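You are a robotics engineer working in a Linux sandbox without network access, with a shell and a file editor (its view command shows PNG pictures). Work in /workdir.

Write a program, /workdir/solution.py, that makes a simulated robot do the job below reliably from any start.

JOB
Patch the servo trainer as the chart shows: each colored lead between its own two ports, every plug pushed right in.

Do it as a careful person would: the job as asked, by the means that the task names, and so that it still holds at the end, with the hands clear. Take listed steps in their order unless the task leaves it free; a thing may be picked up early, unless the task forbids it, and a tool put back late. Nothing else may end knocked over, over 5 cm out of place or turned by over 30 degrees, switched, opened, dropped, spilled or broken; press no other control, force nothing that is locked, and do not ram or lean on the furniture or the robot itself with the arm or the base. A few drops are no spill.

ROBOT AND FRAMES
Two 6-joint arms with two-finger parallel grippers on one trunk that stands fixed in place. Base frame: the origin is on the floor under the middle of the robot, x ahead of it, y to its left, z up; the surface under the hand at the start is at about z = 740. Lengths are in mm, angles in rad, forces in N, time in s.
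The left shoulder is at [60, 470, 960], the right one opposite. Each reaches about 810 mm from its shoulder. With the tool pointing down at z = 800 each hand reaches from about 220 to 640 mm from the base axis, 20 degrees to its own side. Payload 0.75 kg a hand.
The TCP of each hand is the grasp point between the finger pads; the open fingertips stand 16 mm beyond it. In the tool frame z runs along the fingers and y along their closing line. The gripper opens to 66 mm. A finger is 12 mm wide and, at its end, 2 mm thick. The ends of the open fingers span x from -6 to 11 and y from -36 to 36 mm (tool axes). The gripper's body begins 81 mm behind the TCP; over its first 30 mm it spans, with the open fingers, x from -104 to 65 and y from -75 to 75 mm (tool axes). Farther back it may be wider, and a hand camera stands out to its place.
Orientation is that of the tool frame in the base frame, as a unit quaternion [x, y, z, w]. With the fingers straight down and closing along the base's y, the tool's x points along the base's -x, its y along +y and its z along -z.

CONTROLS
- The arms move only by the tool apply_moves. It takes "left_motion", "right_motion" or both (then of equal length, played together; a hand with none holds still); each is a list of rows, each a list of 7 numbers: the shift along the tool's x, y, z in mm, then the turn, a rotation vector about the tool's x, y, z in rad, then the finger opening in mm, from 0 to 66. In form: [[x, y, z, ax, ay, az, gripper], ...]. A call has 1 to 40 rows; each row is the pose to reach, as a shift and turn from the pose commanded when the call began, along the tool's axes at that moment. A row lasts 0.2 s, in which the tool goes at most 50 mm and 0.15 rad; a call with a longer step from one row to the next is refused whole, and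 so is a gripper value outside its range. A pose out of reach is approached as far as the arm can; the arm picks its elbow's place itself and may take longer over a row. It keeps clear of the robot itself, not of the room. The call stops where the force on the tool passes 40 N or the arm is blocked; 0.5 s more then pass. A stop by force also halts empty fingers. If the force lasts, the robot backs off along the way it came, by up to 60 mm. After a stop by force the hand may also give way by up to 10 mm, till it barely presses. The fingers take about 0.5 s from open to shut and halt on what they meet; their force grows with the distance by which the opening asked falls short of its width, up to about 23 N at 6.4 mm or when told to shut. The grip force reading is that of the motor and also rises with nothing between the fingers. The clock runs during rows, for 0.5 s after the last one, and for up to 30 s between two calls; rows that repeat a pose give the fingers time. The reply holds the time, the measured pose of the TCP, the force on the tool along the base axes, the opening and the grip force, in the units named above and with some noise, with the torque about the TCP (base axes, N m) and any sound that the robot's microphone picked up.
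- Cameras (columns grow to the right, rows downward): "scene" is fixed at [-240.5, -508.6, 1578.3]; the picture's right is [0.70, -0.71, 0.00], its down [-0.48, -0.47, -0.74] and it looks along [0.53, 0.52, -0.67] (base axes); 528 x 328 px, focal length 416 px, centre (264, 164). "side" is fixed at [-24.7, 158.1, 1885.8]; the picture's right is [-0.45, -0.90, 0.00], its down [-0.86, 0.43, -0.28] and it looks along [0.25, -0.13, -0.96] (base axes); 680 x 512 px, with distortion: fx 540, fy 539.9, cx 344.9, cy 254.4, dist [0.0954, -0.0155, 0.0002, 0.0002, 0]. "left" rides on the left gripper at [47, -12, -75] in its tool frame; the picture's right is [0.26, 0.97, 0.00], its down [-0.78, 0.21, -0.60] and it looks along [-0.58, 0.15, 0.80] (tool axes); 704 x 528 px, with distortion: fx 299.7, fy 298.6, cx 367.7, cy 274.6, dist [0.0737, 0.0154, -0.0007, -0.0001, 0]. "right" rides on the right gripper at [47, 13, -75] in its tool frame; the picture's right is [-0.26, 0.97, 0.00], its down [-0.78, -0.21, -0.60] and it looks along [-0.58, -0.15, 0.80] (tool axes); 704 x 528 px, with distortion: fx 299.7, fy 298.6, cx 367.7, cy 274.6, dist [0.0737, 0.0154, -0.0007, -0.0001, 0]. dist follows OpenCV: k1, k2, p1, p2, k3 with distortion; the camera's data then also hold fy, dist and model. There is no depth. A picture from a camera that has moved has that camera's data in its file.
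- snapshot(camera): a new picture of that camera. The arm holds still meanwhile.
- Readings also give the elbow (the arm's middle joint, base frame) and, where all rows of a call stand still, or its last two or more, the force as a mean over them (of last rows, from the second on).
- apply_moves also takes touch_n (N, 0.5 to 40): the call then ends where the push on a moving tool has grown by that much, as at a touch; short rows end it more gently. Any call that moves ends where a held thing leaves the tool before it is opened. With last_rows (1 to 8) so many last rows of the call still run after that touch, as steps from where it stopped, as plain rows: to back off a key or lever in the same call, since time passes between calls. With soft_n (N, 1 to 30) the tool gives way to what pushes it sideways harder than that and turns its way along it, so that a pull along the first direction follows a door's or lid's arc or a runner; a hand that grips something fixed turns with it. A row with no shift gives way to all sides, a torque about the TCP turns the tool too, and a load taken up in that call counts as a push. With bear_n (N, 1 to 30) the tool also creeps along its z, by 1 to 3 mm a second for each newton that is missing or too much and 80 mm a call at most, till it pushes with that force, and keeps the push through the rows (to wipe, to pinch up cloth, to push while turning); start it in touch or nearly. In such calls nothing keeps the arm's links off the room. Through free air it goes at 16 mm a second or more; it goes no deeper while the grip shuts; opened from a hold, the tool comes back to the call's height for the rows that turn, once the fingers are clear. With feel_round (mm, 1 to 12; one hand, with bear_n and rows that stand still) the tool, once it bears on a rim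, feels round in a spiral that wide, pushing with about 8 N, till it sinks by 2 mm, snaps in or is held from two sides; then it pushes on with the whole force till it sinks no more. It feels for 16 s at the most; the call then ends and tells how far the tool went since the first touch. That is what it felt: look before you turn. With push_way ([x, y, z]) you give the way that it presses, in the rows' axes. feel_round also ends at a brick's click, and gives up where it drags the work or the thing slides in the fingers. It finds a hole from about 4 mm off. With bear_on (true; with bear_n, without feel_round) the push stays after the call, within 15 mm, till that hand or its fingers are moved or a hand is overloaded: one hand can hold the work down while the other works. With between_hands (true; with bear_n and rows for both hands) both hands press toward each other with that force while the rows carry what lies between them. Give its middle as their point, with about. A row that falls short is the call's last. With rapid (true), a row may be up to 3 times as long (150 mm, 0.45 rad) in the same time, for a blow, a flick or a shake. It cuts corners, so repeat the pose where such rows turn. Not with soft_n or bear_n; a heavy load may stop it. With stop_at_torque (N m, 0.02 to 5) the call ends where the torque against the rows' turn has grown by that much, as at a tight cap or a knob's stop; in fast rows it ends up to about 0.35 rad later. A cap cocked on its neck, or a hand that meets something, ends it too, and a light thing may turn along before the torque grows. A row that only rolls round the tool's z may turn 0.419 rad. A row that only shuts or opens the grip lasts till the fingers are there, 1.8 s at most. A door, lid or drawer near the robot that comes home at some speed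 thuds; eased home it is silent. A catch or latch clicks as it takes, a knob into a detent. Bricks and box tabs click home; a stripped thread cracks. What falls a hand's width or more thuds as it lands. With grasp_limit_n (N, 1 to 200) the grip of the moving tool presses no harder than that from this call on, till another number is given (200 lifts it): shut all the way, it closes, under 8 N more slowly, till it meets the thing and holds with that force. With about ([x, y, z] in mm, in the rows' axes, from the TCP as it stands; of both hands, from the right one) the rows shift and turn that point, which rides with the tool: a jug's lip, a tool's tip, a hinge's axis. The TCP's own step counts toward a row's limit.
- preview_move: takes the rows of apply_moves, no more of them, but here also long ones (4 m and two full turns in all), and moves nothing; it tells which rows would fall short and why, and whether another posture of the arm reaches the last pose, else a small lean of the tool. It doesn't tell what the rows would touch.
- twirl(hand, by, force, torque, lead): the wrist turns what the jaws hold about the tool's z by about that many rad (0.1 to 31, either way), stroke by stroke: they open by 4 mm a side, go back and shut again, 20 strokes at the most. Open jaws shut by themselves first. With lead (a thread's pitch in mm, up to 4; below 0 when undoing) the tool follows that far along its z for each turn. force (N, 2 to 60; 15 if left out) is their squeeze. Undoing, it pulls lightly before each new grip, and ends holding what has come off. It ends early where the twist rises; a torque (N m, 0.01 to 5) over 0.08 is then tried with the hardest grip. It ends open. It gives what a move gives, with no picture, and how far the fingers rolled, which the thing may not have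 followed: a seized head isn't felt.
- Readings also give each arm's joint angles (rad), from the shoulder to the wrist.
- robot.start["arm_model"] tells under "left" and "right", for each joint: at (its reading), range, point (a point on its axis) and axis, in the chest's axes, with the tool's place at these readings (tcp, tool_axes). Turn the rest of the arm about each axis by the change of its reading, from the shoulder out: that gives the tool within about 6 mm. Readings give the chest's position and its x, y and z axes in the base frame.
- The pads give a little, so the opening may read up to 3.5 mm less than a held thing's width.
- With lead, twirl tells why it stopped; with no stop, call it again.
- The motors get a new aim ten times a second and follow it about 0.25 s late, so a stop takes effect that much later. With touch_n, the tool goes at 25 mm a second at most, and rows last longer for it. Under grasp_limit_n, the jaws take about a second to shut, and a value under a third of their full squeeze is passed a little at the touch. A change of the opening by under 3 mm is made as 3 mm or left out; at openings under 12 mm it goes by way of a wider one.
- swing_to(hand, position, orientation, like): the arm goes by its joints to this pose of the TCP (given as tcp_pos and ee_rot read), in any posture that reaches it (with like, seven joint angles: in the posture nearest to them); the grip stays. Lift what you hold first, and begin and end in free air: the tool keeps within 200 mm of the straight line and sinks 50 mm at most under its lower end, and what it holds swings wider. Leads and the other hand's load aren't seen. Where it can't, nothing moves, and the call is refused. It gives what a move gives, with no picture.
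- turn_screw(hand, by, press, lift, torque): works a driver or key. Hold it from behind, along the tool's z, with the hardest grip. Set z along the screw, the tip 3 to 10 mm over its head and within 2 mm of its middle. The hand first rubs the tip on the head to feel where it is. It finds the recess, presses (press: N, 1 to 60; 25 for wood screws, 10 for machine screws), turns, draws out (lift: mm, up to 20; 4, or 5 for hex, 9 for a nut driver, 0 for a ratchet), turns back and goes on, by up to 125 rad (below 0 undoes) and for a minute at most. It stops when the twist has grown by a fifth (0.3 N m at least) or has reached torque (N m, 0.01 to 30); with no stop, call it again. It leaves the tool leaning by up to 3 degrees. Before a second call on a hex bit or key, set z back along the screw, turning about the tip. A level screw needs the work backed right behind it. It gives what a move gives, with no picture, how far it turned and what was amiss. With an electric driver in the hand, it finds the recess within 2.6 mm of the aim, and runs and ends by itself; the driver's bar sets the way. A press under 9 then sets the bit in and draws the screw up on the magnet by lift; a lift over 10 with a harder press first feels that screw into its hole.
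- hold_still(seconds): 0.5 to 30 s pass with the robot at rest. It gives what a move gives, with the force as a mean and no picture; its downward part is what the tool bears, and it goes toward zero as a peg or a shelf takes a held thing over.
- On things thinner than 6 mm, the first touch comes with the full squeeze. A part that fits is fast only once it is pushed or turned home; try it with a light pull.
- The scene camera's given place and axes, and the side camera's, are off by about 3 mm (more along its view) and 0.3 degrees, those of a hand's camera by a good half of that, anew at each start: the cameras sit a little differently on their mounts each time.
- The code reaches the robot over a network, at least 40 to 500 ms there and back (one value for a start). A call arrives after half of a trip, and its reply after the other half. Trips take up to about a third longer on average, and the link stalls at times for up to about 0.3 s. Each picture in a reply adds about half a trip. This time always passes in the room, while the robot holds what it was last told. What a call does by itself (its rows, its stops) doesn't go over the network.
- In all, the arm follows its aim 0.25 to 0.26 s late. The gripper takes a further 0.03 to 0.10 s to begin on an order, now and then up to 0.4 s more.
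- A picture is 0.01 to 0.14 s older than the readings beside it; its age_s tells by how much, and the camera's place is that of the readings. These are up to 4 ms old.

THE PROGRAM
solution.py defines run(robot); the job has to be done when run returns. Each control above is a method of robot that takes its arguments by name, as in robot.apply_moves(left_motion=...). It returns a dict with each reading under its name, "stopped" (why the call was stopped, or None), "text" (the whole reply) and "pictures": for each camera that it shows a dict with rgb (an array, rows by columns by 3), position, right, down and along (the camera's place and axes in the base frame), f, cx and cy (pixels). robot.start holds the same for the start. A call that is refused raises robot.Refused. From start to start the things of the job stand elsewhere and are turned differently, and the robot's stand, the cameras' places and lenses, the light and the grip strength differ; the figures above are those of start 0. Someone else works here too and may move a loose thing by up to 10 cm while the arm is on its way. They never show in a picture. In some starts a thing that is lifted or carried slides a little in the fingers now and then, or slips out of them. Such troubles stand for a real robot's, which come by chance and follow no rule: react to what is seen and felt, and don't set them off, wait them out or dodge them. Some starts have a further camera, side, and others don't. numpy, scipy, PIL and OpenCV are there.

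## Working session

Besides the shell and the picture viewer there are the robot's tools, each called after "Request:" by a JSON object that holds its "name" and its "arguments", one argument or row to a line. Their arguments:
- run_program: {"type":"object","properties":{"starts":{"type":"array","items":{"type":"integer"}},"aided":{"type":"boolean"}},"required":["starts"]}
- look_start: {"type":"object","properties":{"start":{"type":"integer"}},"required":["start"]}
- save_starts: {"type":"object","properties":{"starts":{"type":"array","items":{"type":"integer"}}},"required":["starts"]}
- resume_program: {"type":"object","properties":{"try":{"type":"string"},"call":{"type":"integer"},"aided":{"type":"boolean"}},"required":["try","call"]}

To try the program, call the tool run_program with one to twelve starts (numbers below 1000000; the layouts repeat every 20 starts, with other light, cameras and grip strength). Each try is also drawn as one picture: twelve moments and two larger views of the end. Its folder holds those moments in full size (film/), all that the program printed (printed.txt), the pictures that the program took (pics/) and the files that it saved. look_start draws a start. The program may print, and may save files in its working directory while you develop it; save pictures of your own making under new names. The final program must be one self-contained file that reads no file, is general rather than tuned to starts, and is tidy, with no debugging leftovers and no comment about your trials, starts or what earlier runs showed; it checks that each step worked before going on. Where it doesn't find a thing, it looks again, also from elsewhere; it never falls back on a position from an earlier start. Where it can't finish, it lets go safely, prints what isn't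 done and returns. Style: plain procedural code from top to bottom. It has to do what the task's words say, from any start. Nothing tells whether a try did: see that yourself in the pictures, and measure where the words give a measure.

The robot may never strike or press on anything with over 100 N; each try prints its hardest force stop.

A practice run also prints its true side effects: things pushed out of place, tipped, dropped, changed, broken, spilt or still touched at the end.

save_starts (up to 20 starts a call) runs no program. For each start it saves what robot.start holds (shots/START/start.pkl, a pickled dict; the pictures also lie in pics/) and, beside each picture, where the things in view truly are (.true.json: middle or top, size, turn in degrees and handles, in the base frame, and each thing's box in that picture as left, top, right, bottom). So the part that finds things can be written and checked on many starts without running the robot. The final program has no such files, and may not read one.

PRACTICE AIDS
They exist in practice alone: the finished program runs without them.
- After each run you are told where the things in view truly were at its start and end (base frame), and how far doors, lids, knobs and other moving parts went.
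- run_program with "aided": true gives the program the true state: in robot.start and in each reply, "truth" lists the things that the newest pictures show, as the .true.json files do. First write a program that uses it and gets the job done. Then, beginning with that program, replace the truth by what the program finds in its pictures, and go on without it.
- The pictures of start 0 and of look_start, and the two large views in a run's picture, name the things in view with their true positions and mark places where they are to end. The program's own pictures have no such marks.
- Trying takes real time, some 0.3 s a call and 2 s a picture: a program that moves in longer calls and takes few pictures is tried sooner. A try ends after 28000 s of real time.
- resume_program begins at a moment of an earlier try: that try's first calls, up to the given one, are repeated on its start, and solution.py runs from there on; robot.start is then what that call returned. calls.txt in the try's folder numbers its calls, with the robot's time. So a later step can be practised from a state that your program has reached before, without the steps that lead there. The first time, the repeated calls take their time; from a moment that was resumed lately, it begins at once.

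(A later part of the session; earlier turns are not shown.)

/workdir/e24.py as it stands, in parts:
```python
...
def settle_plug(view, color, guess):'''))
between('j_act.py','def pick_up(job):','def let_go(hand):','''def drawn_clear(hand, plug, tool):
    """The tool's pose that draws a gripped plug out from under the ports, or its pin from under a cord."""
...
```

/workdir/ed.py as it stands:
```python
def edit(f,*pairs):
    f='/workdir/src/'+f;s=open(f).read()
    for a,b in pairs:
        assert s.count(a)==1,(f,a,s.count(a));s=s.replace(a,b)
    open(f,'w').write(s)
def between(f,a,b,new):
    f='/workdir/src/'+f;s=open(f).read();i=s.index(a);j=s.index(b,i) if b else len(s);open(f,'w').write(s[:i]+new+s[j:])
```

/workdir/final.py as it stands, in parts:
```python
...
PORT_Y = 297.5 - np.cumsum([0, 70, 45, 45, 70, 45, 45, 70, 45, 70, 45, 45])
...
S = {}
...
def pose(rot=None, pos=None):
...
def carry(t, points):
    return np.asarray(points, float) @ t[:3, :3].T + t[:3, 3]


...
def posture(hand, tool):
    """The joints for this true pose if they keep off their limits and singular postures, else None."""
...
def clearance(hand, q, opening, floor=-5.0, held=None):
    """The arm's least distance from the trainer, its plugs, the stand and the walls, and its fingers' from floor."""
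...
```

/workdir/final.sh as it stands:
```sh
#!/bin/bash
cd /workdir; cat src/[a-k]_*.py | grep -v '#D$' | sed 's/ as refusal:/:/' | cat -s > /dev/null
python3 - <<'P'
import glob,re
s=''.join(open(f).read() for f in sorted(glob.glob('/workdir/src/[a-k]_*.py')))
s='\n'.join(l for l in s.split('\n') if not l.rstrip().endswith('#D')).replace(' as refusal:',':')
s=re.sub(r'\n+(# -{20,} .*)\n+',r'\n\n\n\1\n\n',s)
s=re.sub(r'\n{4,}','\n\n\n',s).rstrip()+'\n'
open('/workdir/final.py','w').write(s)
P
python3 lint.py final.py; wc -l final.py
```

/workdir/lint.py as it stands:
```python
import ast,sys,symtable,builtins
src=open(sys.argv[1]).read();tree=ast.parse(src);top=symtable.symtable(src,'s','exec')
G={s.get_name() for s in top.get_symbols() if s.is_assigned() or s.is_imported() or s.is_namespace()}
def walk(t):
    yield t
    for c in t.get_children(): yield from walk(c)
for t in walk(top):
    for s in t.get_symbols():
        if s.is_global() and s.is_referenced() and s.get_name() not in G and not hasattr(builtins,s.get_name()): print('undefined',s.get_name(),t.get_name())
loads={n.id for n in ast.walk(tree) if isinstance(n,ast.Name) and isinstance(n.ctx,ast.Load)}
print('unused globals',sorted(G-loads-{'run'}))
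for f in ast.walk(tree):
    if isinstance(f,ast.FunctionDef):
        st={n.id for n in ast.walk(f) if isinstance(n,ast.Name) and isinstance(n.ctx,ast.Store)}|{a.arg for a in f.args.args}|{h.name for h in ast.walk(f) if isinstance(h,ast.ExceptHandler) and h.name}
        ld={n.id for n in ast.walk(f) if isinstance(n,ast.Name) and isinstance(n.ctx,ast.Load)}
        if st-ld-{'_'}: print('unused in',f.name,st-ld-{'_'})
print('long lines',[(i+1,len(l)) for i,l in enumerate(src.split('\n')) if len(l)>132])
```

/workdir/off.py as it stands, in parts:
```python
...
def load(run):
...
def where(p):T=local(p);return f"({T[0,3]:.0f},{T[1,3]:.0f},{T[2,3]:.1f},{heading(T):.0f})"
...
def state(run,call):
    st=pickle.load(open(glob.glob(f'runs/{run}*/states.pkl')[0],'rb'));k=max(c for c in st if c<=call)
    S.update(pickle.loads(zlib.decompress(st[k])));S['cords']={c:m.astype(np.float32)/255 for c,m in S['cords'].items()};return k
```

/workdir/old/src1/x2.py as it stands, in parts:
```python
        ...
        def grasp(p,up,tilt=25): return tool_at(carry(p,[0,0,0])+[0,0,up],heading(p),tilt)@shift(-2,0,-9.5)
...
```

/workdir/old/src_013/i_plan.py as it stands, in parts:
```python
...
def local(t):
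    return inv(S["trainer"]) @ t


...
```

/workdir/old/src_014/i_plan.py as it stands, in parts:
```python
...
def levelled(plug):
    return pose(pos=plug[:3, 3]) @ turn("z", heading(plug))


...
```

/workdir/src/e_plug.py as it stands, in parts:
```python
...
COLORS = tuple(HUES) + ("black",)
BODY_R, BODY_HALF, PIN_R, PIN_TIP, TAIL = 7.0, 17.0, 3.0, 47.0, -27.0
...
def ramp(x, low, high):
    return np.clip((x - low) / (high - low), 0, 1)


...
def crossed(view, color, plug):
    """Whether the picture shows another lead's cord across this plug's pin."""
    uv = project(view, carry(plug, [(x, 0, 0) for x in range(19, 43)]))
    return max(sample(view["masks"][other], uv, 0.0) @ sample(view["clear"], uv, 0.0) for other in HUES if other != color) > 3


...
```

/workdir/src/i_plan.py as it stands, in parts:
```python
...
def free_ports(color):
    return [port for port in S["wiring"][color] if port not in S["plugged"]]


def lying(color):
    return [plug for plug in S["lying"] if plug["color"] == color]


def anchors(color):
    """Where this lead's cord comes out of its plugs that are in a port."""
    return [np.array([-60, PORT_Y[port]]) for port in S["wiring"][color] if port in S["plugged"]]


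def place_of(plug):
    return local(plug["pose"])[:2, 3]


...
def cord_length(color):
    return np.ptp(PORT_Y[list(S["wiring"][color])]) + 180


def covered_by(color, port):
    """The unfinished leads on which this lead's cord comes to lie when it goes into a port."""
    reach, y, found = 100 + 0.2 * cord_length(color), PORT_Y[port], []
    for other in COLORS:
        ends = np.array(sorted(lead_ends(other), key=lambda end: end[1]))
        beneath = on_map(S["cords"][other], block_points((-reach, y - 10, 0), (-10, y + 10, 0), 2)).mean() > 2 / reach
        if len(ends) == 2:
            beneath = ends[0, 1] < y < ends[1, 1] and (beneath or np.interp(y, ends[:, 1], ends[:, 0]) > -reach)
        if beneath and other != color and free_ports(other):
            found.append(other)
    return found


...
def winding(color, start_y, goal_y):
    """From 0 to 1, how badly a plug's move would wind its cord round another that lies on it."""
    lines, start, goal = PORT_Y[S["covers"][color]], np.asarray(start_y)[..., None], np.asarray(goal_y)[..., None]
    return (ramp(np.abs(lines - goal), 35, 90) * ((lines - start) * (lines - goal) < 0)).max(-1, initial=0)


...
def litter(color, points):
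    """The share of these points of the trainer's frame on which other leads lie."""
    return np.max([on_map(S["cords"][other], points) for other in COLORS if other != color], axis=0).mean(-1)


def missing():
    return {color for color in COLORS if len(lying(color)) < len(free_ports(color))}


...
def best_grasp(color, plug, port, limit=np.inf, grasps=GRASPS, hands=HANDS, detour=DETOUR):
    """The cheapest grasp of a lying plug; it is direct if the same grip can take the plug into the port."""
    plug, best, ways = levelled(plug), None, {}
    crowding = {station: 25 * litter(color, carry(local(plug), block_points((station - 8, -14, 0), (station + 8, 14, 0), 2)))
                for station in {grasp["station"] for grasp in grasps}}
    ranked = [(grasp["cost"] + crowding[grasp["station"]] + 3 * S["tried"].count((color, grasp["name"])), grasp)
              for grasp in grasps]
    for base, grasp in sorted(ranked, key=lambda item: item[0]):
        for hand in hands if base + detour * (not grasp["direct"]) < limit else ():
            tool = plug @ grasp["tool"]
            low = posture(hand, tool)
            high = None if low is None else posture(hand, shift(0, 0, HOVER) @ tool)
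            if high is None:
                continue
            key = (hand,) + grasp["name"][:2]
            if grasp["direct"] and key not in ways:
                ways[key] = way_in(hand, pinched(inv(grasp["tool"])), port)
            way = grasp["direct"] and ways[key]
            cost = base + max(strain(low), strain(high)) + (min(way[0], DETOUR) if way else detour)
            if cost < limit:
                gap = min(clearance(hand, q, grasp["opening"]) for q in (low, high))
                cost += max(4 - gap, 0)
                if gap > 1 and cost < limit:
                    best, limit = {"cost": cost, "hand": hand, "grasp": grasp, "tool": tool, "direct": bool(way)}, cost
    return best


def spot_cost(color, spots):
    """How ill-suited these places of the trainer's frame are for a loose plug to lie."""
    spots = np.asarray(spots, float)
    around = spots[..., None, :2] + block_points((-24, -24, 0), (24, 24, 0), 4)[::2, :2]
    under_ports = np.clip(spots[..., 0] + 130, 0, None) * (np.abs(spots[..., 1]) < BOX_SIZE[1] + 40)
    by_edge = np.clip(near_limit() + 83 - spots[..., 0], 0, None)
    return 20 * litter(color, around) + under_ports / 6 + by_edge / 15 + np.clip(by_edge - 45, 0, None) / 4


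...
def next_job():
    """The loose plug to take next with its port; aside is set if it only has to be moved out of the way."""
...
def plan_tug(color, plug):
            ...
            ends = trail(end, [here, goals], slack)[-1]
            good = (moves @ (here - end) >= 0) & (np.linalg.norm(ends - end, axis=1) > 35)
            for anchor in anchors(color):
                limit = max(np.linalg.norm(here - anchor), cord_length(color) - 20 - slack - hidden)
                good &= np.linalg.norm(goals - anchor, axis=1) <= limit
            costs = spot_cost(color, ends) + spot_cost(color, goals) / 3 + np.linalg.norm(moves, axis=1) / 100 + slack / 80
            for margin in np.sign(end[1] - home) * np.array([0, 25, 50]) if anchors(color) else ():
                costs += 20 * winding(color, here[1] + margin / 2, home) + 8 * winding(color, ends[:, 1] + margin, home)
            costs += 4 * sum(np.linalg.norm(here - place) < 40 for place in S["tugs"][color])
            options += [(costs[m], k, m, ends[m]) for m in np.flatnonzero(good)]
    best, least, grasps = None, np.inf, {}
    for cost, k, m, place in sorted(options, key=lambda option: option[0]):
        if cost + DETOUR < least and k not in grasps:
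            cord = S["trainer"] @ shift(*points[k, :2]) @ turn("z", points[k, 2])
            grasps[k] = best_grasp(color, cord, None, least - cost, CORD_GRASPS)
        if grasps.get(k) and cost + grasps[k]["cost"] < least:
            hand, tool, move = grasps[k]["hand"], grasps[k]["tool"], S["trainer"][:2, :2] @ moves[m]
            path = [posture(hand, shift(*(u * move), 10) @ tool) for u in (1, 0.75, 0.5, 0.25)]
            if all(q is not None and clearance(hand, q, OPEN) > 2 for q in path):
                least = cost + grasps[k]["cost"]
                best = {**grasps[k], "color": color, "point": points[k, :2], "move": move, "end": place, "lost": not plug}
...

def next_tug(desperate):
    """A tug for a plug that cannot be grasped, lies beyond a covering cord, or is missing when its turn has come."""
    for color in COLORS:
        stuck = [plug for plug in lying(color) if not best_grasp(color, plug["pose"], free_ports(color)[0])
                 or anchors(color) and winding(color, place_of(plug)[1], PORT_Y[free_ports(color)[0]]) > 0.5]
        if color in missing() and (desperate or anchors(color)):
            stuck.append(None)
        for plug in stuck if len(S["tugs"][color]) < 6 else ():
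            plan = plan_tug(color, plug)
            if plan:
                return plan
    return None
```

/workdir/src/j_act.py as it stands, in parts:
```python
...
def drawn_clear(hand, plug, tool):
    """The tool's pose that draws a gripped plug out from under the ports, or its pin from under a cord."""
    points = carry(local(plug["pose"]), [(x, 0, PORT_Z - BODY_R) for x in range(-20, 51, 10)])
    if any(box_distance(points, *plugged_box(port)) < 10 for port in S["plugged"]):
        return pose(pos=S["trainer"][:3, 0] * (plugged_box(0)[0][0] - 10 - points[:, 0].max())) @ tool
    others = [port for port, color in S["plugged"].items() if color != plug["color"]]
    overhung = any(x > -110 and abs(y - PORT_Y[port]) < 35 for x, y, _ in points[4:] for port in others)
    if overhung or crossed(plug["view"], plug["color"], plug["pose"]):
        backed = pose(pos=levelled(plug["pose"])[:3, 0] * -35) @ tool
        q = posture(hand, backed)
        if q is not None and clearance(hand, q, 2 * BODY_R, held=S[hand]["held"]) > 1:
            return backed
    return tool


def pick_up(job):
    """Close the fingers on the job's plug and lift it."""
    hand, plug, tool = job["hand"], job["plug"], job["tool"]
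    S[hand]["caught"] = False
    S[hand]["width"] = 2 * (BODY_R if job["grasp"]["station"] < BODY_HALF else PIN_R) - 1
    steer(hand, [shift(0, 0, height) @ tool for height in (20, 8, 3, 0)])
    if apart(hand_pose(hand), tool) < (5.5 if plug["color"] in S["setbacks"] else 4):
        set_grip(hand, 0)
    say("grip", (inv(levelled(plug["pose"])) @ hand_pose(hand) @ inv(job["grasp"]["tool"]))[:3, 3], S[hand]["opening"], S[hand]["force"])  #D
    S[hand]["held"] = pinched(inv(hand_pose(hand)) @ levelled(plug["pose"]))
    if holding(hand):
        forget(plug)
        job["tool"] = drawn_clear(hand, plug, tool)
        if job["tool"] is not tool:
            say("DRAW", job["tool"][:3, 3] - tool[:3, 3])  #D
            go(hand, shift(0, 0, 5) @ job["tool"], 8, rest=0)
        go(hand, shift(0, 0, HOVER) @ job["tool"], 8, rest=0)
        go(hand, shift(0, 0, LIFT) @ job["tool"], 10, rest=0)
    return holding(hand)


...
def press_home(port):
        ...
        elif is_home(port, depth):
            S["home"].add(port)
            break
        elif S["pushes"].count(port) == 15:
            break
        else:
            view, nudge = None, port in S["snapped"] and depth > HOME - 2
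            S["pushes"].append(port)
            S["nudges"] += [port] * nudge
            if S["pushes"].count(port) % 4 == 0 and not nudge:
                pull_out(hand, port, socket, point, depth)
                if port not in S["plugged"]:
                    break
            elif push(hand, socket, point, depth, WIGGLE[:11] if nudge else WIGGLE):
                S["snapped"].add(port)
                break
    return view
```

```bash
cd /workdir; cat > e25.py <<'E'
from ed import edit, between
edit('j_act.py',('''            S["nudges"] += [port] * nudge
''','''            if nudge:
                S["nudges"].append(port)
'''))
E
python3 e25.py; grep -nE "\] \* " src/*.py | cut -c1-170; cat > t105.py <<'E'
exec(open('off.py').read())
import re
n=0
for d in sorted(glob.glob('runs/02[5678]_start*')):
    try: st=pickle.load(open(d+'/states.pkl','rb'))
    except Exception: continue
    L=open(d+'/log.txt').read().split('\n')
    idx=[i for i,l in enumerate(L) if ' JOB ' in l or ' TUG ' in l]+[len(L)]
    for a,b in zip(idx,idx[1:]):
        m=re.match(r'\[(\d+) v(\d+)\] JOB (\w+) \(([-\d.]+),([-\d.]+),[-\d.]+,([-\d.]+)\) -> (\d+)',L[a])
        if not m or int(m[1]) not in st: continue
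        n+=1
        s=pickle.loads(zlib.decompress(st[int(m[1])]));x,y,h=float(m[4]),float(m[5]),np.radians(float(m[6]))
        pts=np.array([(x+k*np.cos(h),y+k*np.sin(h)) for k in (-22,-3,20,45)])
        for c,ports in s['wiring'].items():
            ys=PORT_Y[list(ports)]
            if all(p in s['plugged'] for p in ports) and np.ptp(ys)<100:
                dd=np.hypot(np.minimum(pts[:,0]+114,0),pts[:,1]-ys.mean())-35
                if dd.min()<12:
                    ev=[w for l in L[a+1:b] for w in ('STOP','lay down','pick failed','not seen','snap','PULL OUT','draw back') if w in l]
                    print(d[5:],m[1],m[3],(x,y,float(m[6])),m[7],'under',c,dd.round(),L[a].split()[-3],ev)
print(n)
E
python3 t105.py
```

```text
src/a_base.py:138:    profile = sample(image, uv[:, None] + steps[None, :, None] * normals[:, None])
src/b_arm.py:46:    wrist = elbow + fore[:, 2] * arm["fore"]
src/b_arm.py:49:    return pose(rot, wrist + rot[:, 2] * arm["hand"]), axes, points
src/b_arm.py:59:    reach = tool[:3, 3] - tool[:3, 2] * arm["hand"] - arm["shoulder"]
src/b_arm.py:66:    lean = np.arccos(reach[2] / span) - np.arctan2(arm["fore"] * np.sin(bend), upper + arm["fore"] * np.cos(bend))
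src/b_arm.py:68:    return arm["signs"] * [base, lean - kink, bend + kink, np.arctan2(rest[1, 2], rest[0, 2]),
src/b_arm.py:177:    return play(hand, aims + aims[-1:] * rest, arm["grip"] if grip is None else grip)
src/b_arm.py:210:    play(hand, [S[hand]["aim"]] * 4, opening)
src/c_trainer.py:58:        target, normals, points = (uv + offset[:, None] * normals)[ok], normals[ok], EDGES[ok]
src/d_hand.py:40:        target = seen(points + off) + offset[:, None] * normals
src/d_hand.py:54:            points = (corners[:, None, None] * steps + corners[None, :, None] * (1 - steps)).reshape(-1, 3)
src/e_plug.py:78:        rows += [[x * axis + SECTION[k], SECTION_OUTS[k], axis, [SIDES] * 3] for x in np.linspace(-15, 15, 12)]
src/e_plug.py:81:        rows += [[x * axis + PIN_R * out, out, axis, [PIN] * 3] for x in np.linspace(22, 43, 8)]
src/e_plug.py:86:                         SECTION_OUTS[k, [0, 2, 1]] * [0, -1, 1], [part] * 3])
src/e_plug.py:93:        rows.append([ball + PIN_R * out, out, across * np.cos(angle) - ahead * np.sin(angle), [TIP] * 3])
src/e_plug.py:96:    nearest = points - rays * ((points[:, 1:] * rays[:, 1:]).sum(1) / (rays[:, 1:] ** 2).sum(1))[:, None]
src/e_plug.py:99:    hidden |= np.isin(parts, (PIN, TIP)) & (points[:, 0] - rays[:, 0] * BODY_R / away < BODY_HALF + 2)
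src/e_plug.py:107:    normals = (along - uv)[:, ::-1] * [-1, 1] / (np.linalg.norm(along - uv, axis=1)[:, None] + 1e-9)
src/e_plug.py:128:    return points[ok], (uv + offset[:, None] * normals)[ok], normals[ok], parts[ok], int((clear & (parts < PIN)).sum())
src/e_plug.py:282:        spreads = [(10, 3, 3, 0.2, 0.1, 0.12)] * 2 if height else [(10, 10, 0.5, 0.02, 0.01, 0.3), (5, 5, 1.0, 0.06, 0.03, 0.2)]
src/f_route.py:98:    return joints_for(hand, tool_at([290, SIDE[hand] * 490, 1030], 0, 10))
src/f_route.py:134:        tool = tool_at(np.zeros(3), 0, tilt, -SIDE[hand] * roll) @ turn("z", SIDE[hand] * 15)
src/g_start.py:23:        place = [S["trainer"][0, 3] + x, SIDE[hand] * y, TABLE_Z + z]
src/g_start.py:24:        q = posture(hand, tool_at(place, SIDE[hand] * yaw, tilt))
src/g_start.py:37:        say(hand, S["trainer"][:3, 3], S[hand]["errors"] * np.repeat([57.3, 57.3, 1, 57.3], 3))  #D
src/i_plan.py:69:            vote = new["sure"] + 0.8 * plug["sure"] * (new["pose"][:3, 0] @ plug["pose"][:3, 0])
src/i_plan.py:277:        total = plan and cost + plan["cost"] + job["harm"] * (1 if plan["direct"] else 0.3)
src/i_plan.py:323:    filled = on_map(layer, points[:, None, None] + ways[:, None] * np.arange(-12, 13, 3)[:, None]).mean(-1)
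src/i_plan.py:325:    across = on_map(layer, points[:, None] + (ways[best, ::-1] * [-1, 1])[:, None] * np.array([0, -1.5, 1.5, -7, 7])[:, None])
src/j_act.py:43:        return pose(pos=S["trainer"][:3, 0] * (plugged_box(0)[0][0] - 10 - points[:, 0].max())) @ tool
src/j_act.py:47:        backed = pose(pos=levelled(plug["pose"])[:3, 0] * -35) @ tool
src/j_act.py:134:WIGGLE = np.array([(0, 0)] * 3 + [(0, -2), (1.5, 0), (0, 2), (-1.5, 0)] * 4)
src/j_act.py:175:        fit = least_squares(lambda x: np.r_[(slope @ x - offset)[ok], (x[:2] + shifted[1:]) * 0.3, x[2] * 3],
src/j_act.py:228:        behind = joints_for(hand, pose(pos=socket[:3, 0] * -run_up) @ hand_pose(hand))
src/j_act.py:229:        moved = follow(hand, [joints_for(hand, goal)], push=socket[:3, 0] * force, origin=behind)
src/j_act.py:303:        back = socket[:3, 0] * -(point_in(hand, socket, tip)[0] + 15)
src/j_act.py:332:        go(hand, pose(pos=socket[:3, 0] * -2) @ hand_pose(hand))
src/j_act.py:354:    go(hand, pose(pos=socket[:3, 0] * -35) @ hand_pose(hand), 4, rest=0)
src/k_main.py:35:        S["setbacks"] += [color] * (job["direct"] and not job["aside"])
026_start124 604 black (-156.0, -50.0, -14.0) 8 under blue [ 30.  11. -12. -32.] True ['snap']
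026_start130 712 green (-144.0, -25.0, 142.0) 10 under blue [-12.   6.  29.  54.] True ['snap']
026_start133 518 green (-131.0, 190.0, 94.0) 5 under red [61. 42. 21. -1.] True ['STOP', 'lay down', 'STOP', 'lay down']
026_start133 542 green (-133.0, 189.0, 90.0) 5 under red [62. 44. 22. -1.] True ['snap']
026_start133 781 black (-136.0, 52.0, -72.0) 9 under yellow [ 6. 18. 36. 59.] False ['lay down']
026_start136 244 green (-160.0, 232.0, 55.0) 5 under red [ 41.  23.   2. -14.] True ['snap']
026_start137 470 black (-113.0, 7.0, 68.0) 8 under blue [10. 27. 48. 71.] True ['snap']
026_start137 734 yellow (-122.0, -35.0, -102.0) 4 under blue [  9.  -9. -22.  -7.] True ['STOP', 'lay down', 'STOP', 'lay down']
026_start137 758 yellow (-125.0, -31.0, -98.0) 4 under blue [ 14.  -4. -20. -10.] True ['not seen']
026_start137 762 yellow (-125.0, -31.0, -98.0) 4 under blue [ 14.  -4. -20. -10.] True ['STOP', 'lay down', 'STOP', 'lay down']
026_start137 784 yellow (-126.0, -28.0, -98.0) 4 under blue [ 17.  -1. -17. -11.] True ['pick failed']
026_start137 797 yellow (-123.0, -40.0, -91.0) 4 under blue [  5. -13. -25.  -6.] True ['snap']
027_start140 746 black (-148.0, -52.0, 108.0) 8 under blue [-4. -2. 12. 33.] True ['snap']
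027_start142 660 yellow (-135.0, 6.0, 127.0) 4 under blue [12. 29. 51. 75.] False ['lay down']
027_start145 559 yellow (-152.0, -69.0, -93.0) 4 under blue [ 3.  4. 15. 34.] True ['snap']
027_start147 659 red (-159.0, 90.0, -94.0) 1 under yellow [ 9. 11. 22. 40.] True ['snap']
027_start149 657 black (-124.0, 144.0, -65.0) 9 under yellow [ 29.  11. -12. -34.] False ['not seen']
027_start149 663 black (-125.0, 146.0, -64.0) 9 under yellow [ 32.  13.  -9. -32.] False ['not seen']
027_start149 723 black (-158.0, 276.0, -103.0) 8 under red [17. 11. 14. 27.] False ['lay down']
027_start149 1037 black (-152.0, -19.0, 128.0) 9 under blue [-3. 16. 39. 64.] True ['STOP', 'lay down']
027_start149 1344 black (-152.0, -23.0, -47.0) 8 under blue [ 38.  19.  -4. -28.] True ['not seen']
027_start149 1350 black (-152.0, -12.0, 99.0) 8 under blue [ 7. 22. 42. 66.] True ['STOP', 'lay down']
027_start149 1422 black (-150.0, -11.0, -102.0) 9 under blue [40. 26. 13. 10.] True ['not seen']
027_start152 769 green (-67.0, -142.0, -59.0) 10 under black [ 14.  -2. -22. -27.] True ['not seen']
027_start152 773 green (-64.0, -149.0, -52.0) 10 under black [  6.  -9. -27. -23.] True ['not seen']
027_start152 940 green (-42.0, -152.0, -102.0) 10 under black [  7. -12. -34. -11.] False ['not seen']
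027_start152 954 green (-74.0, -130.0, -82.0) 10 under black [ 29.  10. -12. -33.] True ['not seen']
027_start152 1116 green (-77.0, -137.0, -73.0) 10 under black [ 22.   3. -19. -27.] True ['not seen']
027_start152 1122 green (-76.0, -142.0, -72.0) 10 under black [ 16.  -2. -24. -23.] True ['not seen']
027_start152 1167 green (-56.0, -143.0, -114.0) 10 under black [ 15.  -3. -24. -23.] False ['not seen']
027_start152 1258 green (-77.0, -136.0, -73.0) 10 under black [ 23.   4. -18. -28.] True ['not seen']
027_start152 1262 green (-76.0, -141.0, -70.0) 10 under black [ 17.  -1. -22. -24.] True ['not seen']
027_start152 1309 green (-56.0, -143.0, -112.0) 10 under black [ 15.  -3. -24. -23.] False ['not seen']
027_start152 1354 green (-56.0, -143.0, -114.0) 10 under black [ 15.  -3. -24. -23.] False ['not seen']
027_start153 261 green (-127.0, 191.0, 93.0) 5 under red [59. 41. 18. -4.] True ['snap']
027_start153 651 black (-161.0, -67.0, 18.0) 9 under blue [ 35.  16.  -7. -29.] True ['snap']
027_start157 437 black (-113.0, 7.0, 68.0) 8 under blue [10. 27. 48. 71.] True ['snap']
028_start166 615 yellow (-120.0, -18.0, -108.0) 4 under blue [ 25.   8. -11. -15.] True ['snap']
028_start166 686 black (-133.0, -41.0, -57.0) 9 under blue [ 12.  -7. -27. -14.] True ['snap']
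028_start169 558 yellow (-157.0, -63.0, -83.0) 4 under blue [14.  8. 13. 28.] True ['snap']
028_start170 743 black (-92.0, -95.0, 144.0) 8 under blue [ 15.   4.  -9. -17.] True ['STOP', 'lay down']
028_start170 763 black (-93.0, -96.0, 131.0) 8 under blue [ 20.   6. -12. -25.] True ['STOP', 'lay down']
028_start170 783 black (-91.0, -98.0, 104.0) 8 under blue [ 27.   8. -14. -32.] True ['STOP', 'lay down']
028_start170 803 black (-92.0, -99.0, 74.0) 8 under blue [ 28.   9. -13. -33.] True ['lay down', 'lay down']
028_start170 823 black (-93.0, -100.0, 59.0) 8 under blue [ 26.  10. -10. -31.] True ['lay down', 'lay down']
028_start170 845 black (-93.0, -102.0, 57.0) 8 under blue [ 28.  12.  -7. -28.] True ['lay down', 'lay down']
028_start170 865 black (-95.0, -101.0, 50.0) 8 under blue [ 25.  11.  -7. -26.] True ['snap', 'STOP', 'STOP', 'STOP']
028_start171 289 black (-134.0, 0.0, 124.0) 8 under blue [ 5. 23. 45. 70.] True ['snap']
028_start171 625 orange (-142.0, 283.0, 96.0) 2 under red [-9. -2. 15. 38.] True ['snap']
028_start172 825 black (-129.0, 203.0, -100.0) 9 under red [ 4. 23. 46. 71.] False ['lay down']
028_start173 393 green (-127.0, 192.0, 94.0) 5 under red [58. 40. 18. -5.] True ['snap']
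028_start173 563 black (-165.0, -64.0, 17.0) 9 under blue [ 38.  19.  -3. -25.] True ['lay down']
028_start178 888 black (-145.0, -19.0, 105.0) 8 under blue [-4. 12. 33. 57.] True ['snap']
580
```

```bash
cd /workdir; cat > e26.py <<'E'
from ed import edit, between
edit('i_plan.py',
('''def covered_by(color, port):''','''def loop_gap(points):
    """How far these places of the trainer's frame are outside the loops that finished short leads hang over the table."""
    points = np.asarray(points, float)
    gaps = np.full(points.shape[:-1], np.inf)
    for color in COLORS:
        if not free_ports(color) and cord_length(color) < 280:
            ys = PORT_Y[list(S["wiring"][color])]
            gaps = np.minimum(gaps, np.hypot(np.minimum(points[..., 0] + 114, 0), points[..., 1] - ys.mean()) - np.ptp(ys) / 2)
    return gaps


def covered_by(color, port):'''),
('''                for station in {grasp["station"] for grasp in grasps}}''',
 '''                + 15 * ramp(loop_gap(carry(local(plug), (station, 0, 0))), 14, 2)
                for station in {grasp["station"] for grasp in grasps}}'''),
('''    return 20 * litter(color, around) + under_ports / 6 + by_edge / 15 + np.clip(by_edge - 45, 0, None) / 4''',
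 '''    return (20 * litter(color, around) + under_ports / 6 + 8 * ramp(loop_gap(spots), 45, 5)
            + by_edge / 15 + np.clip(by_edge - 45, 0, None) / 4)'''),
('''            costs += 4 * sum(np.linalg.norm(here - place) < 40 for place in S["tugs"][color])
''','''            costs += 4 * sum(np.linalg.norm(here - place) < 40 for place in S["tugs"][color])
            swept = here + moves * np.linspace(0, 1, 12)[:, None, None]
            for port in S["plugged"]:
                costs += 8 * ((np.abs(swept[..., 1] - PORT_Y[port]) < 10) & (swept[..., 0] > -140)).any(0)
'''),
)
between('i_plan.py','def next_tug(desperate):','        if color in missing() and','''def is_stuck(plug):
    """Whether a plug cannot be grasped, lies beyond a cord that covers its own, or has given trouble under a loop."""
    color, place = plug["color"], place_of(plug)
    port = free_ports(color)[0]
    return (loop_gap(place) < 15 and S["setbacks"].count(color) > len(S["tugs"][color])
            or anchors(color) and winding(color, place[1], PORT_Y[port]) > 0.5 or not best_grasp(color, plug["pose"], port))


def next_tug(desperate):
    """A tug for a plug that is stuck, or that is missing when its turn has come."""
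    for color in COLORS:
        stuck = list(filter(is_stuck, lying(color)))
''')
between('j_act.py','    others = [port for port, color in S["plugged"].items() if color != plug["color"]]','def pick_up(job):','''    if loop_gap(points[4:]).min() < 8 or crossed(plug["view"], plug["color"], plug["pose"]):
        for distance in (45, 25):
            backed = pose(pos=levelled(plug["pose"])[:3, 0] * -distance) @ tool
            q = posture(hand, backed)
            if q is not None and clearance(hand, q, 2 * BODY_R, held=S[hand]["held"]) > 1:
                return backed
    return tool


''')
E
python3 e26.py; ./final.sh; cat > t106.py <<'E'
exec(open('off.py').read())
for run,call in (('028_start170',743),('028_start170',763),('026_start137',758),('027_start152',773),('027_start152',954),('026_start133',518),('028_start166',615),('028_start166',686)):
    LOG,V=load(run);state(run,call);S.setdefault('covers',{c:[] for c in COLORS});S['tugs']={c:[] for c in COLORS}
    t=time.time();job=next_job();plan=next_tug(job is None)
    print(run,call,S['setbacks'])
    if job: print('  job',job['plug']['color'],where(job['plug']['pose']),job['port'],job['grasp']['name'],round(job['cost'],1),job['direct'])
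    if plan: print('  tug',plan['color'],plan['point'],plan['move'],plan['end'],plan['grasp']['name'],round(plan['cost'],1),round(time.time()-t,1))
E
OMP_NUM_THREADS=1 python3 t106.py; (OMP_NUM_THREADS=1 python3 sim.py 0 > o1.txt 2>&1 & OMP_NUM_THREADS=1 python3 sim.py 1 > o2.txt 2>&1; wait); cat o1.txt o2.txt | sort -n
```

```text
unused globals []
long lines []
2051 final.py
028_start170 743 []
  job black (-92,-95,7.0,144) 8 (-9, 5, -10, 0) 22.4 True
028_start170 763 ['black']
  job black (-93,-96,7.0,131) 8 (-9, 25, -10, 0) 11.5 True
  tug black [ -60.  -129.5] [-34.9 -60.7] [ -86.8 -144.3] (0, 5, 10, 180) 12.2 0.2
026_start137 758 ['yellow']
  job yellow (-125,-31,7.0,-98) 4 (4, 25, 0, 0) 19.8 True
  tug yellow [-105.   40.] [-54.9  95.3] [-136.6   65.6] (0, 5, 0, 180) 10.8 0.1
027_start152 773 ['green', 'green', 'black', 'orange', 'red', 'green', 'green', 'green']
  job yellow (-195,-119,7.0,92) 3 (-3, 25, 0, 180) 12.1 False
  tug green [-75.   32.5] [-102.2  171.9] [-110.8   35.9] (0, 5, 10, 180) 14.5 0.4
027_start152 954 ['green', 'green', 'black', 'orange', 'red', 'green', 'green', 'green', 'green', 'green']
  job green (-74,-130,7.0,-82) 10 (-9, 15, 10, 0) 6.8 True
  tug green [-76.5 -80. ] [-154.9  126.6] [-192.3   15.7] (0, 5, -10, 0) 28.2 0.3
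026_start133 518 []
  job green (-131,190,6.9,94) 5 (4, 25, 0, 0) 3.5 True
028_start166 615 []
  job yellow (-120,-18,7.0,-108) 4 (-9, 25, 0, 0) 7.8 True
028_start166 686 []
  job black (-133,-41,7.0,-57) 9 (-3, 25, 10, 0) 18.3 True
0 blu6 blu7[h16] aside-gre(129>80) ora2[h21] red1 red0 lay-yel(-192>-0) yel3 yel4[h20] bla8WIND0.2 bla9 gre10 ora11 gre5WIND0.2 12 9s
1 gre10[h8] gre5 blu6 blu7 lay-bla(191>-160) bla9 bla8 lay-ora(362>240) ora2 ora11[h8] red1 red0 lay-yel(-137>80) yel3 yel4 12 4s
2 gre5 blu6 blu7 ora11[h10] ora2[h8] gre10[h8] red0 red1 lay-bla(1>-200) bla9 bla8 yel3 yel4 12 2s
3 blu6 blu7 gre10 gre5 ora11[h10] ora2[h8] red1 red0 lay-bla(146>80) bla9 bla8 lay-yel(-92>120) yel3 yel4 12 4s
4 gre5 gre10[h8] lay-bla(90>-120) yel3 yel4 blu6 blu7 bla9 bla8 ora11 lay-ora(339>240) ora2 red1 red0 12 5s
5 blu6 blu7 gre5 yel3 yel4 gre10 ora11 ora2[h8] bla9 bla8 lay-red(342>320) red0 red1 12 5s
6 TUG-ora blu6 blu7 gre10[h10] gre5 ora2[h10] ora11[h8] red1 red0 lay-bla(148>-120) bla9 bla8 lay-yel(-173>80) yel3 yel4 12 4s
7 bla8 gre5 ora11[h10] ora2 lay-blu(-106>-40) blu7 blu6 lay-yel(-205>0) bla9[h8] gre10[h12] yel3 yel4 lay-red(308>280) red1 red0 12 6s
8 gre10[h8] gre5 blu6 blu7 ora11[h10] lay-yel(-182>40) yel4 lay-bla(169>-120) ora2 red1 red0 yel3[h12] bla9 bla8 12 3s
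9 blu6 blu7 lay-gre(-267>-240) gre5 gre10[h9] ora11[h10] ora2[h8] red1[h8] lay-yel(-169>80) yel4 yel3[h8] lay-bla(106>-120) red0 bla9 bla8 12 4s
10 blu6 blu7[h20] gre5 ora11[h10] gre10 ora2[h8] red1 red0 yel3 yel4 lay-bla(88>40) bla9 bla8 12 3s
11 blu6 blu7 lay-bla(124>0) bla9 bla8 red0[h9] gre10[h8] gre5 red1[h17] lay-yel(-120>80) yel3 yel4 ora11 ora2WIND0.2 12 4s
12 blu6 blu7 gre5 lay-bla(200>-80) bla9 bla8 lay-yel(-122>40) yel3 yel4 ora2 TUG-ora ora11 red0 red1 gre10 12 9s
13 TUG-ora blu6 blu7 lay-bla(52>-80) bla9 bla8 gre5 gre10[h8] ora2 ora11[h8] red1 red0 yel3 yel4 12 5s
14 gre5 gre10[h17] yel3 yel4 blu6 blu7 ora11 ora2[h8] red1 red0 bla9 bla8 12 5s
15 blu6 blu7 gre5 gre10[h12] lay-bla(114>-160) bla9 bla8 yel3 yel4 ora11 ora2 red0 red1 12 5s
16 TUG-gre gre5 gre10 blu6 blu7 ora11[h10] ora2[h10] red0 red1 lay-bla(128>-120) bla9 bla8 yel3 yel4 12 3s
17 blu6 blu7 gre10[h8] lay-bla(59>-80) bla9 bla8 gre5 ora11[h13] ora2[h16] red0 red1WIND0.2 lay-yel(-167>80) yel3 yel4 12 3s
18 blu6 blu7 gre5 yel3 yel4 aside-gre(-314>-280) ora11 gre10 ora2[h8] red0 red1 lay-bla(79>40) bla9 bla8 12 4s
19 blu7 blu6 gre5 ora11[h10] ora2[h8] gre10[h8] red1 red0 lay-yel(-165>80) yel3 yel4 lay-bla(136>80) bla9 bla8 12 3s
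```

```bash
cd /workdir && ls && cat mk.sh final.sh x.py && wc -l src/*.py && ls runs | tail -30
```

```text
__pycache__
c0.txt
c4.pkl
c7.txt
cal0.pkl
cal1.py
cal12.pkl
cal2.py
cal7.pkl
carries.pkl
e1.py
e10.py
e11.py
e12.py
e13.py
e14.py
e15.py
e16.py
e17.py
e18.py
e19.py
e2.py
e20.py
e21.py
e22.py
e23.py
e24.py
e25.py
e26.py
e3.py
e4.py
e5.py
e6.py
e7.py
e8.py
e9.py
ed.py
fed.pkl
final.py
final.sh
fit0.py
fit1.pkl
fit1.py
foreign0.pkl
foreign1.pkl
ih.py
inhand.pkl
kin.py
lay.py
layouts.pkl
lib0.py
lint.py
mk.sh
o1.txt
o2.txt
off.py
old
pics
pol1.pkl
pol2.pkl
r61.pkl
r63_0.pkl
r63_1.pkl
r69_0.pkl
r69_1.pkl
rA0.pkl
rA1.pkl
runs
sh.py
sh2.py
shots
sim.py
solution.py
src
start0
t1.py
t10.py
t100.py
t101.py
t102.py
t103.py
t104.py
t105.py
t106.py
t11.py
t12.py
t13.py
t14.py
t15.py
t16.py
t17.py
t18.py
t19.py
t2.py
t20.py
t21.py
t22.py
t23.py
t24.py
t25.py
t26.py
t27.py
t3.py
t30.py
t31.py
t32.py
t33.py
t34.py
t35.py
t36.py
t37.py
t38.py
t39.py
t4.py
t40.py
t41.py
t42.py
t43.py
t44.py
t45.py
t46.py
t47.py
t48.py
t49.py
t5.py
t50.py
t51.py
t52.py
t53.py
t54.py
t55.py
t56.py
t57.py
t58.py
t59.py
t6.py
t60.py
t61.py
t62.py
t63.py
t64.py
t65.py
t66.py
t67.py
t68.py
t69.py
t7.py
t70.py
t71.py
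t72.py
t8.py
t80.py
t81.py
t82.py
t83.py
t84.py
t85.py
t86.py
t87.py
t88.py
t9.py
t90.py
t91.py
t92.py
t93.py
t94.py
t95.py
t96.py
trainers.pkl
v
x.py
zs.py
#!/bin/bash
cd /workdir; cat src/[a-k]_*.py src/dev.py $1 > solution.py; python3 -m py_compile solution.py && wc -l solution.py
#!/bin/bash
cd /workdir; cat src/[a-k]_*.py | grep -v '#D$' | sed 's/ as refusal:/:/' | cat -s > /dev/null
python3 - <<'P'
import glob,re
s=''.join(open(f).read() for f in sorted(glob.glob('/workdir/src/[a-k]_*.py')))
s='\n'.join(l for l in s.split('\n') if not l.rstrip().endswith('#D')).replace(' as refusal:',':')
s=re.sub(r'\n+(# -{20,} .*)\n+',r'\n\n\n\1\n\n',s)
s=re.sub(r'\n{4,}','\n\n\n',s).rstrip()+'\n'
open('/workdir/final.py','w').write(s)
P
python3 lint.py final.py; wc -l final.py
CASES={'028_start170':(743,130),'028_start162':(845,120),'028_start169':(797,120),'026_start121':(526,100),'027_start152':(614,400)}
def run(robot):
    global CAP
    for name,(c,n) in CASES.items():
        lg=pickle.load(open(f'/workdir/runs/{name}/log.pkl','rb'))[0]
        r=[x[2] for x in lg[c-3:c] if 'left_tcp_pos' in x[2]]
        if any(np.allclose(x['left_tcp_pos']+x['right_tcp_pos'],list(robot.start.get('left_tcp_pos',[0,0,0]))+list(robot.start.get('right_tcp_pos',[0,0,0])),atol=.6) for x in r) or abs(robot.start['time']-lg[c-1][2].get('time',-9))<.01:
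            resume(robot,name,c);CAP=c+n;S['aim known']=None;break
    else: print('no case',list(robot.start));return
    try: patch()
    except Cap: pass
    finally:
        dump();print(name,sorted(S['home']));print(''.join(l[:170].rstrip()+'\n' for l in open('log.txt') if 'socket' not in l and 'covers' not in l))
   147 src/a_base.py
   228 src/b_arm.py
   157 src/c_trainer.py
    58 src/d_hand.py
    59 src/dev.py
   291 src/e_plug.py
   143 src/f_route.py
    75 src/g_start.py
    56 src/h_chart.py
   412 src/i_plan.py
   408 src/j_act.py
   111 src/k_main.py
  2145 total
026_start137
026_start138
026_start139
027_start136
027_start140
027_start142
027_start145
027_start146
027_start147
027_start148
027_start149
027_start152
027_start153
027_start155
027_start157
028_start160
028_start162
028_start164
028_start166
028_start167
028_start168
028_start169
028_start170
028_start171
028_start172
028_start173
028_start178
029_start170
030_start162
031_start169
```

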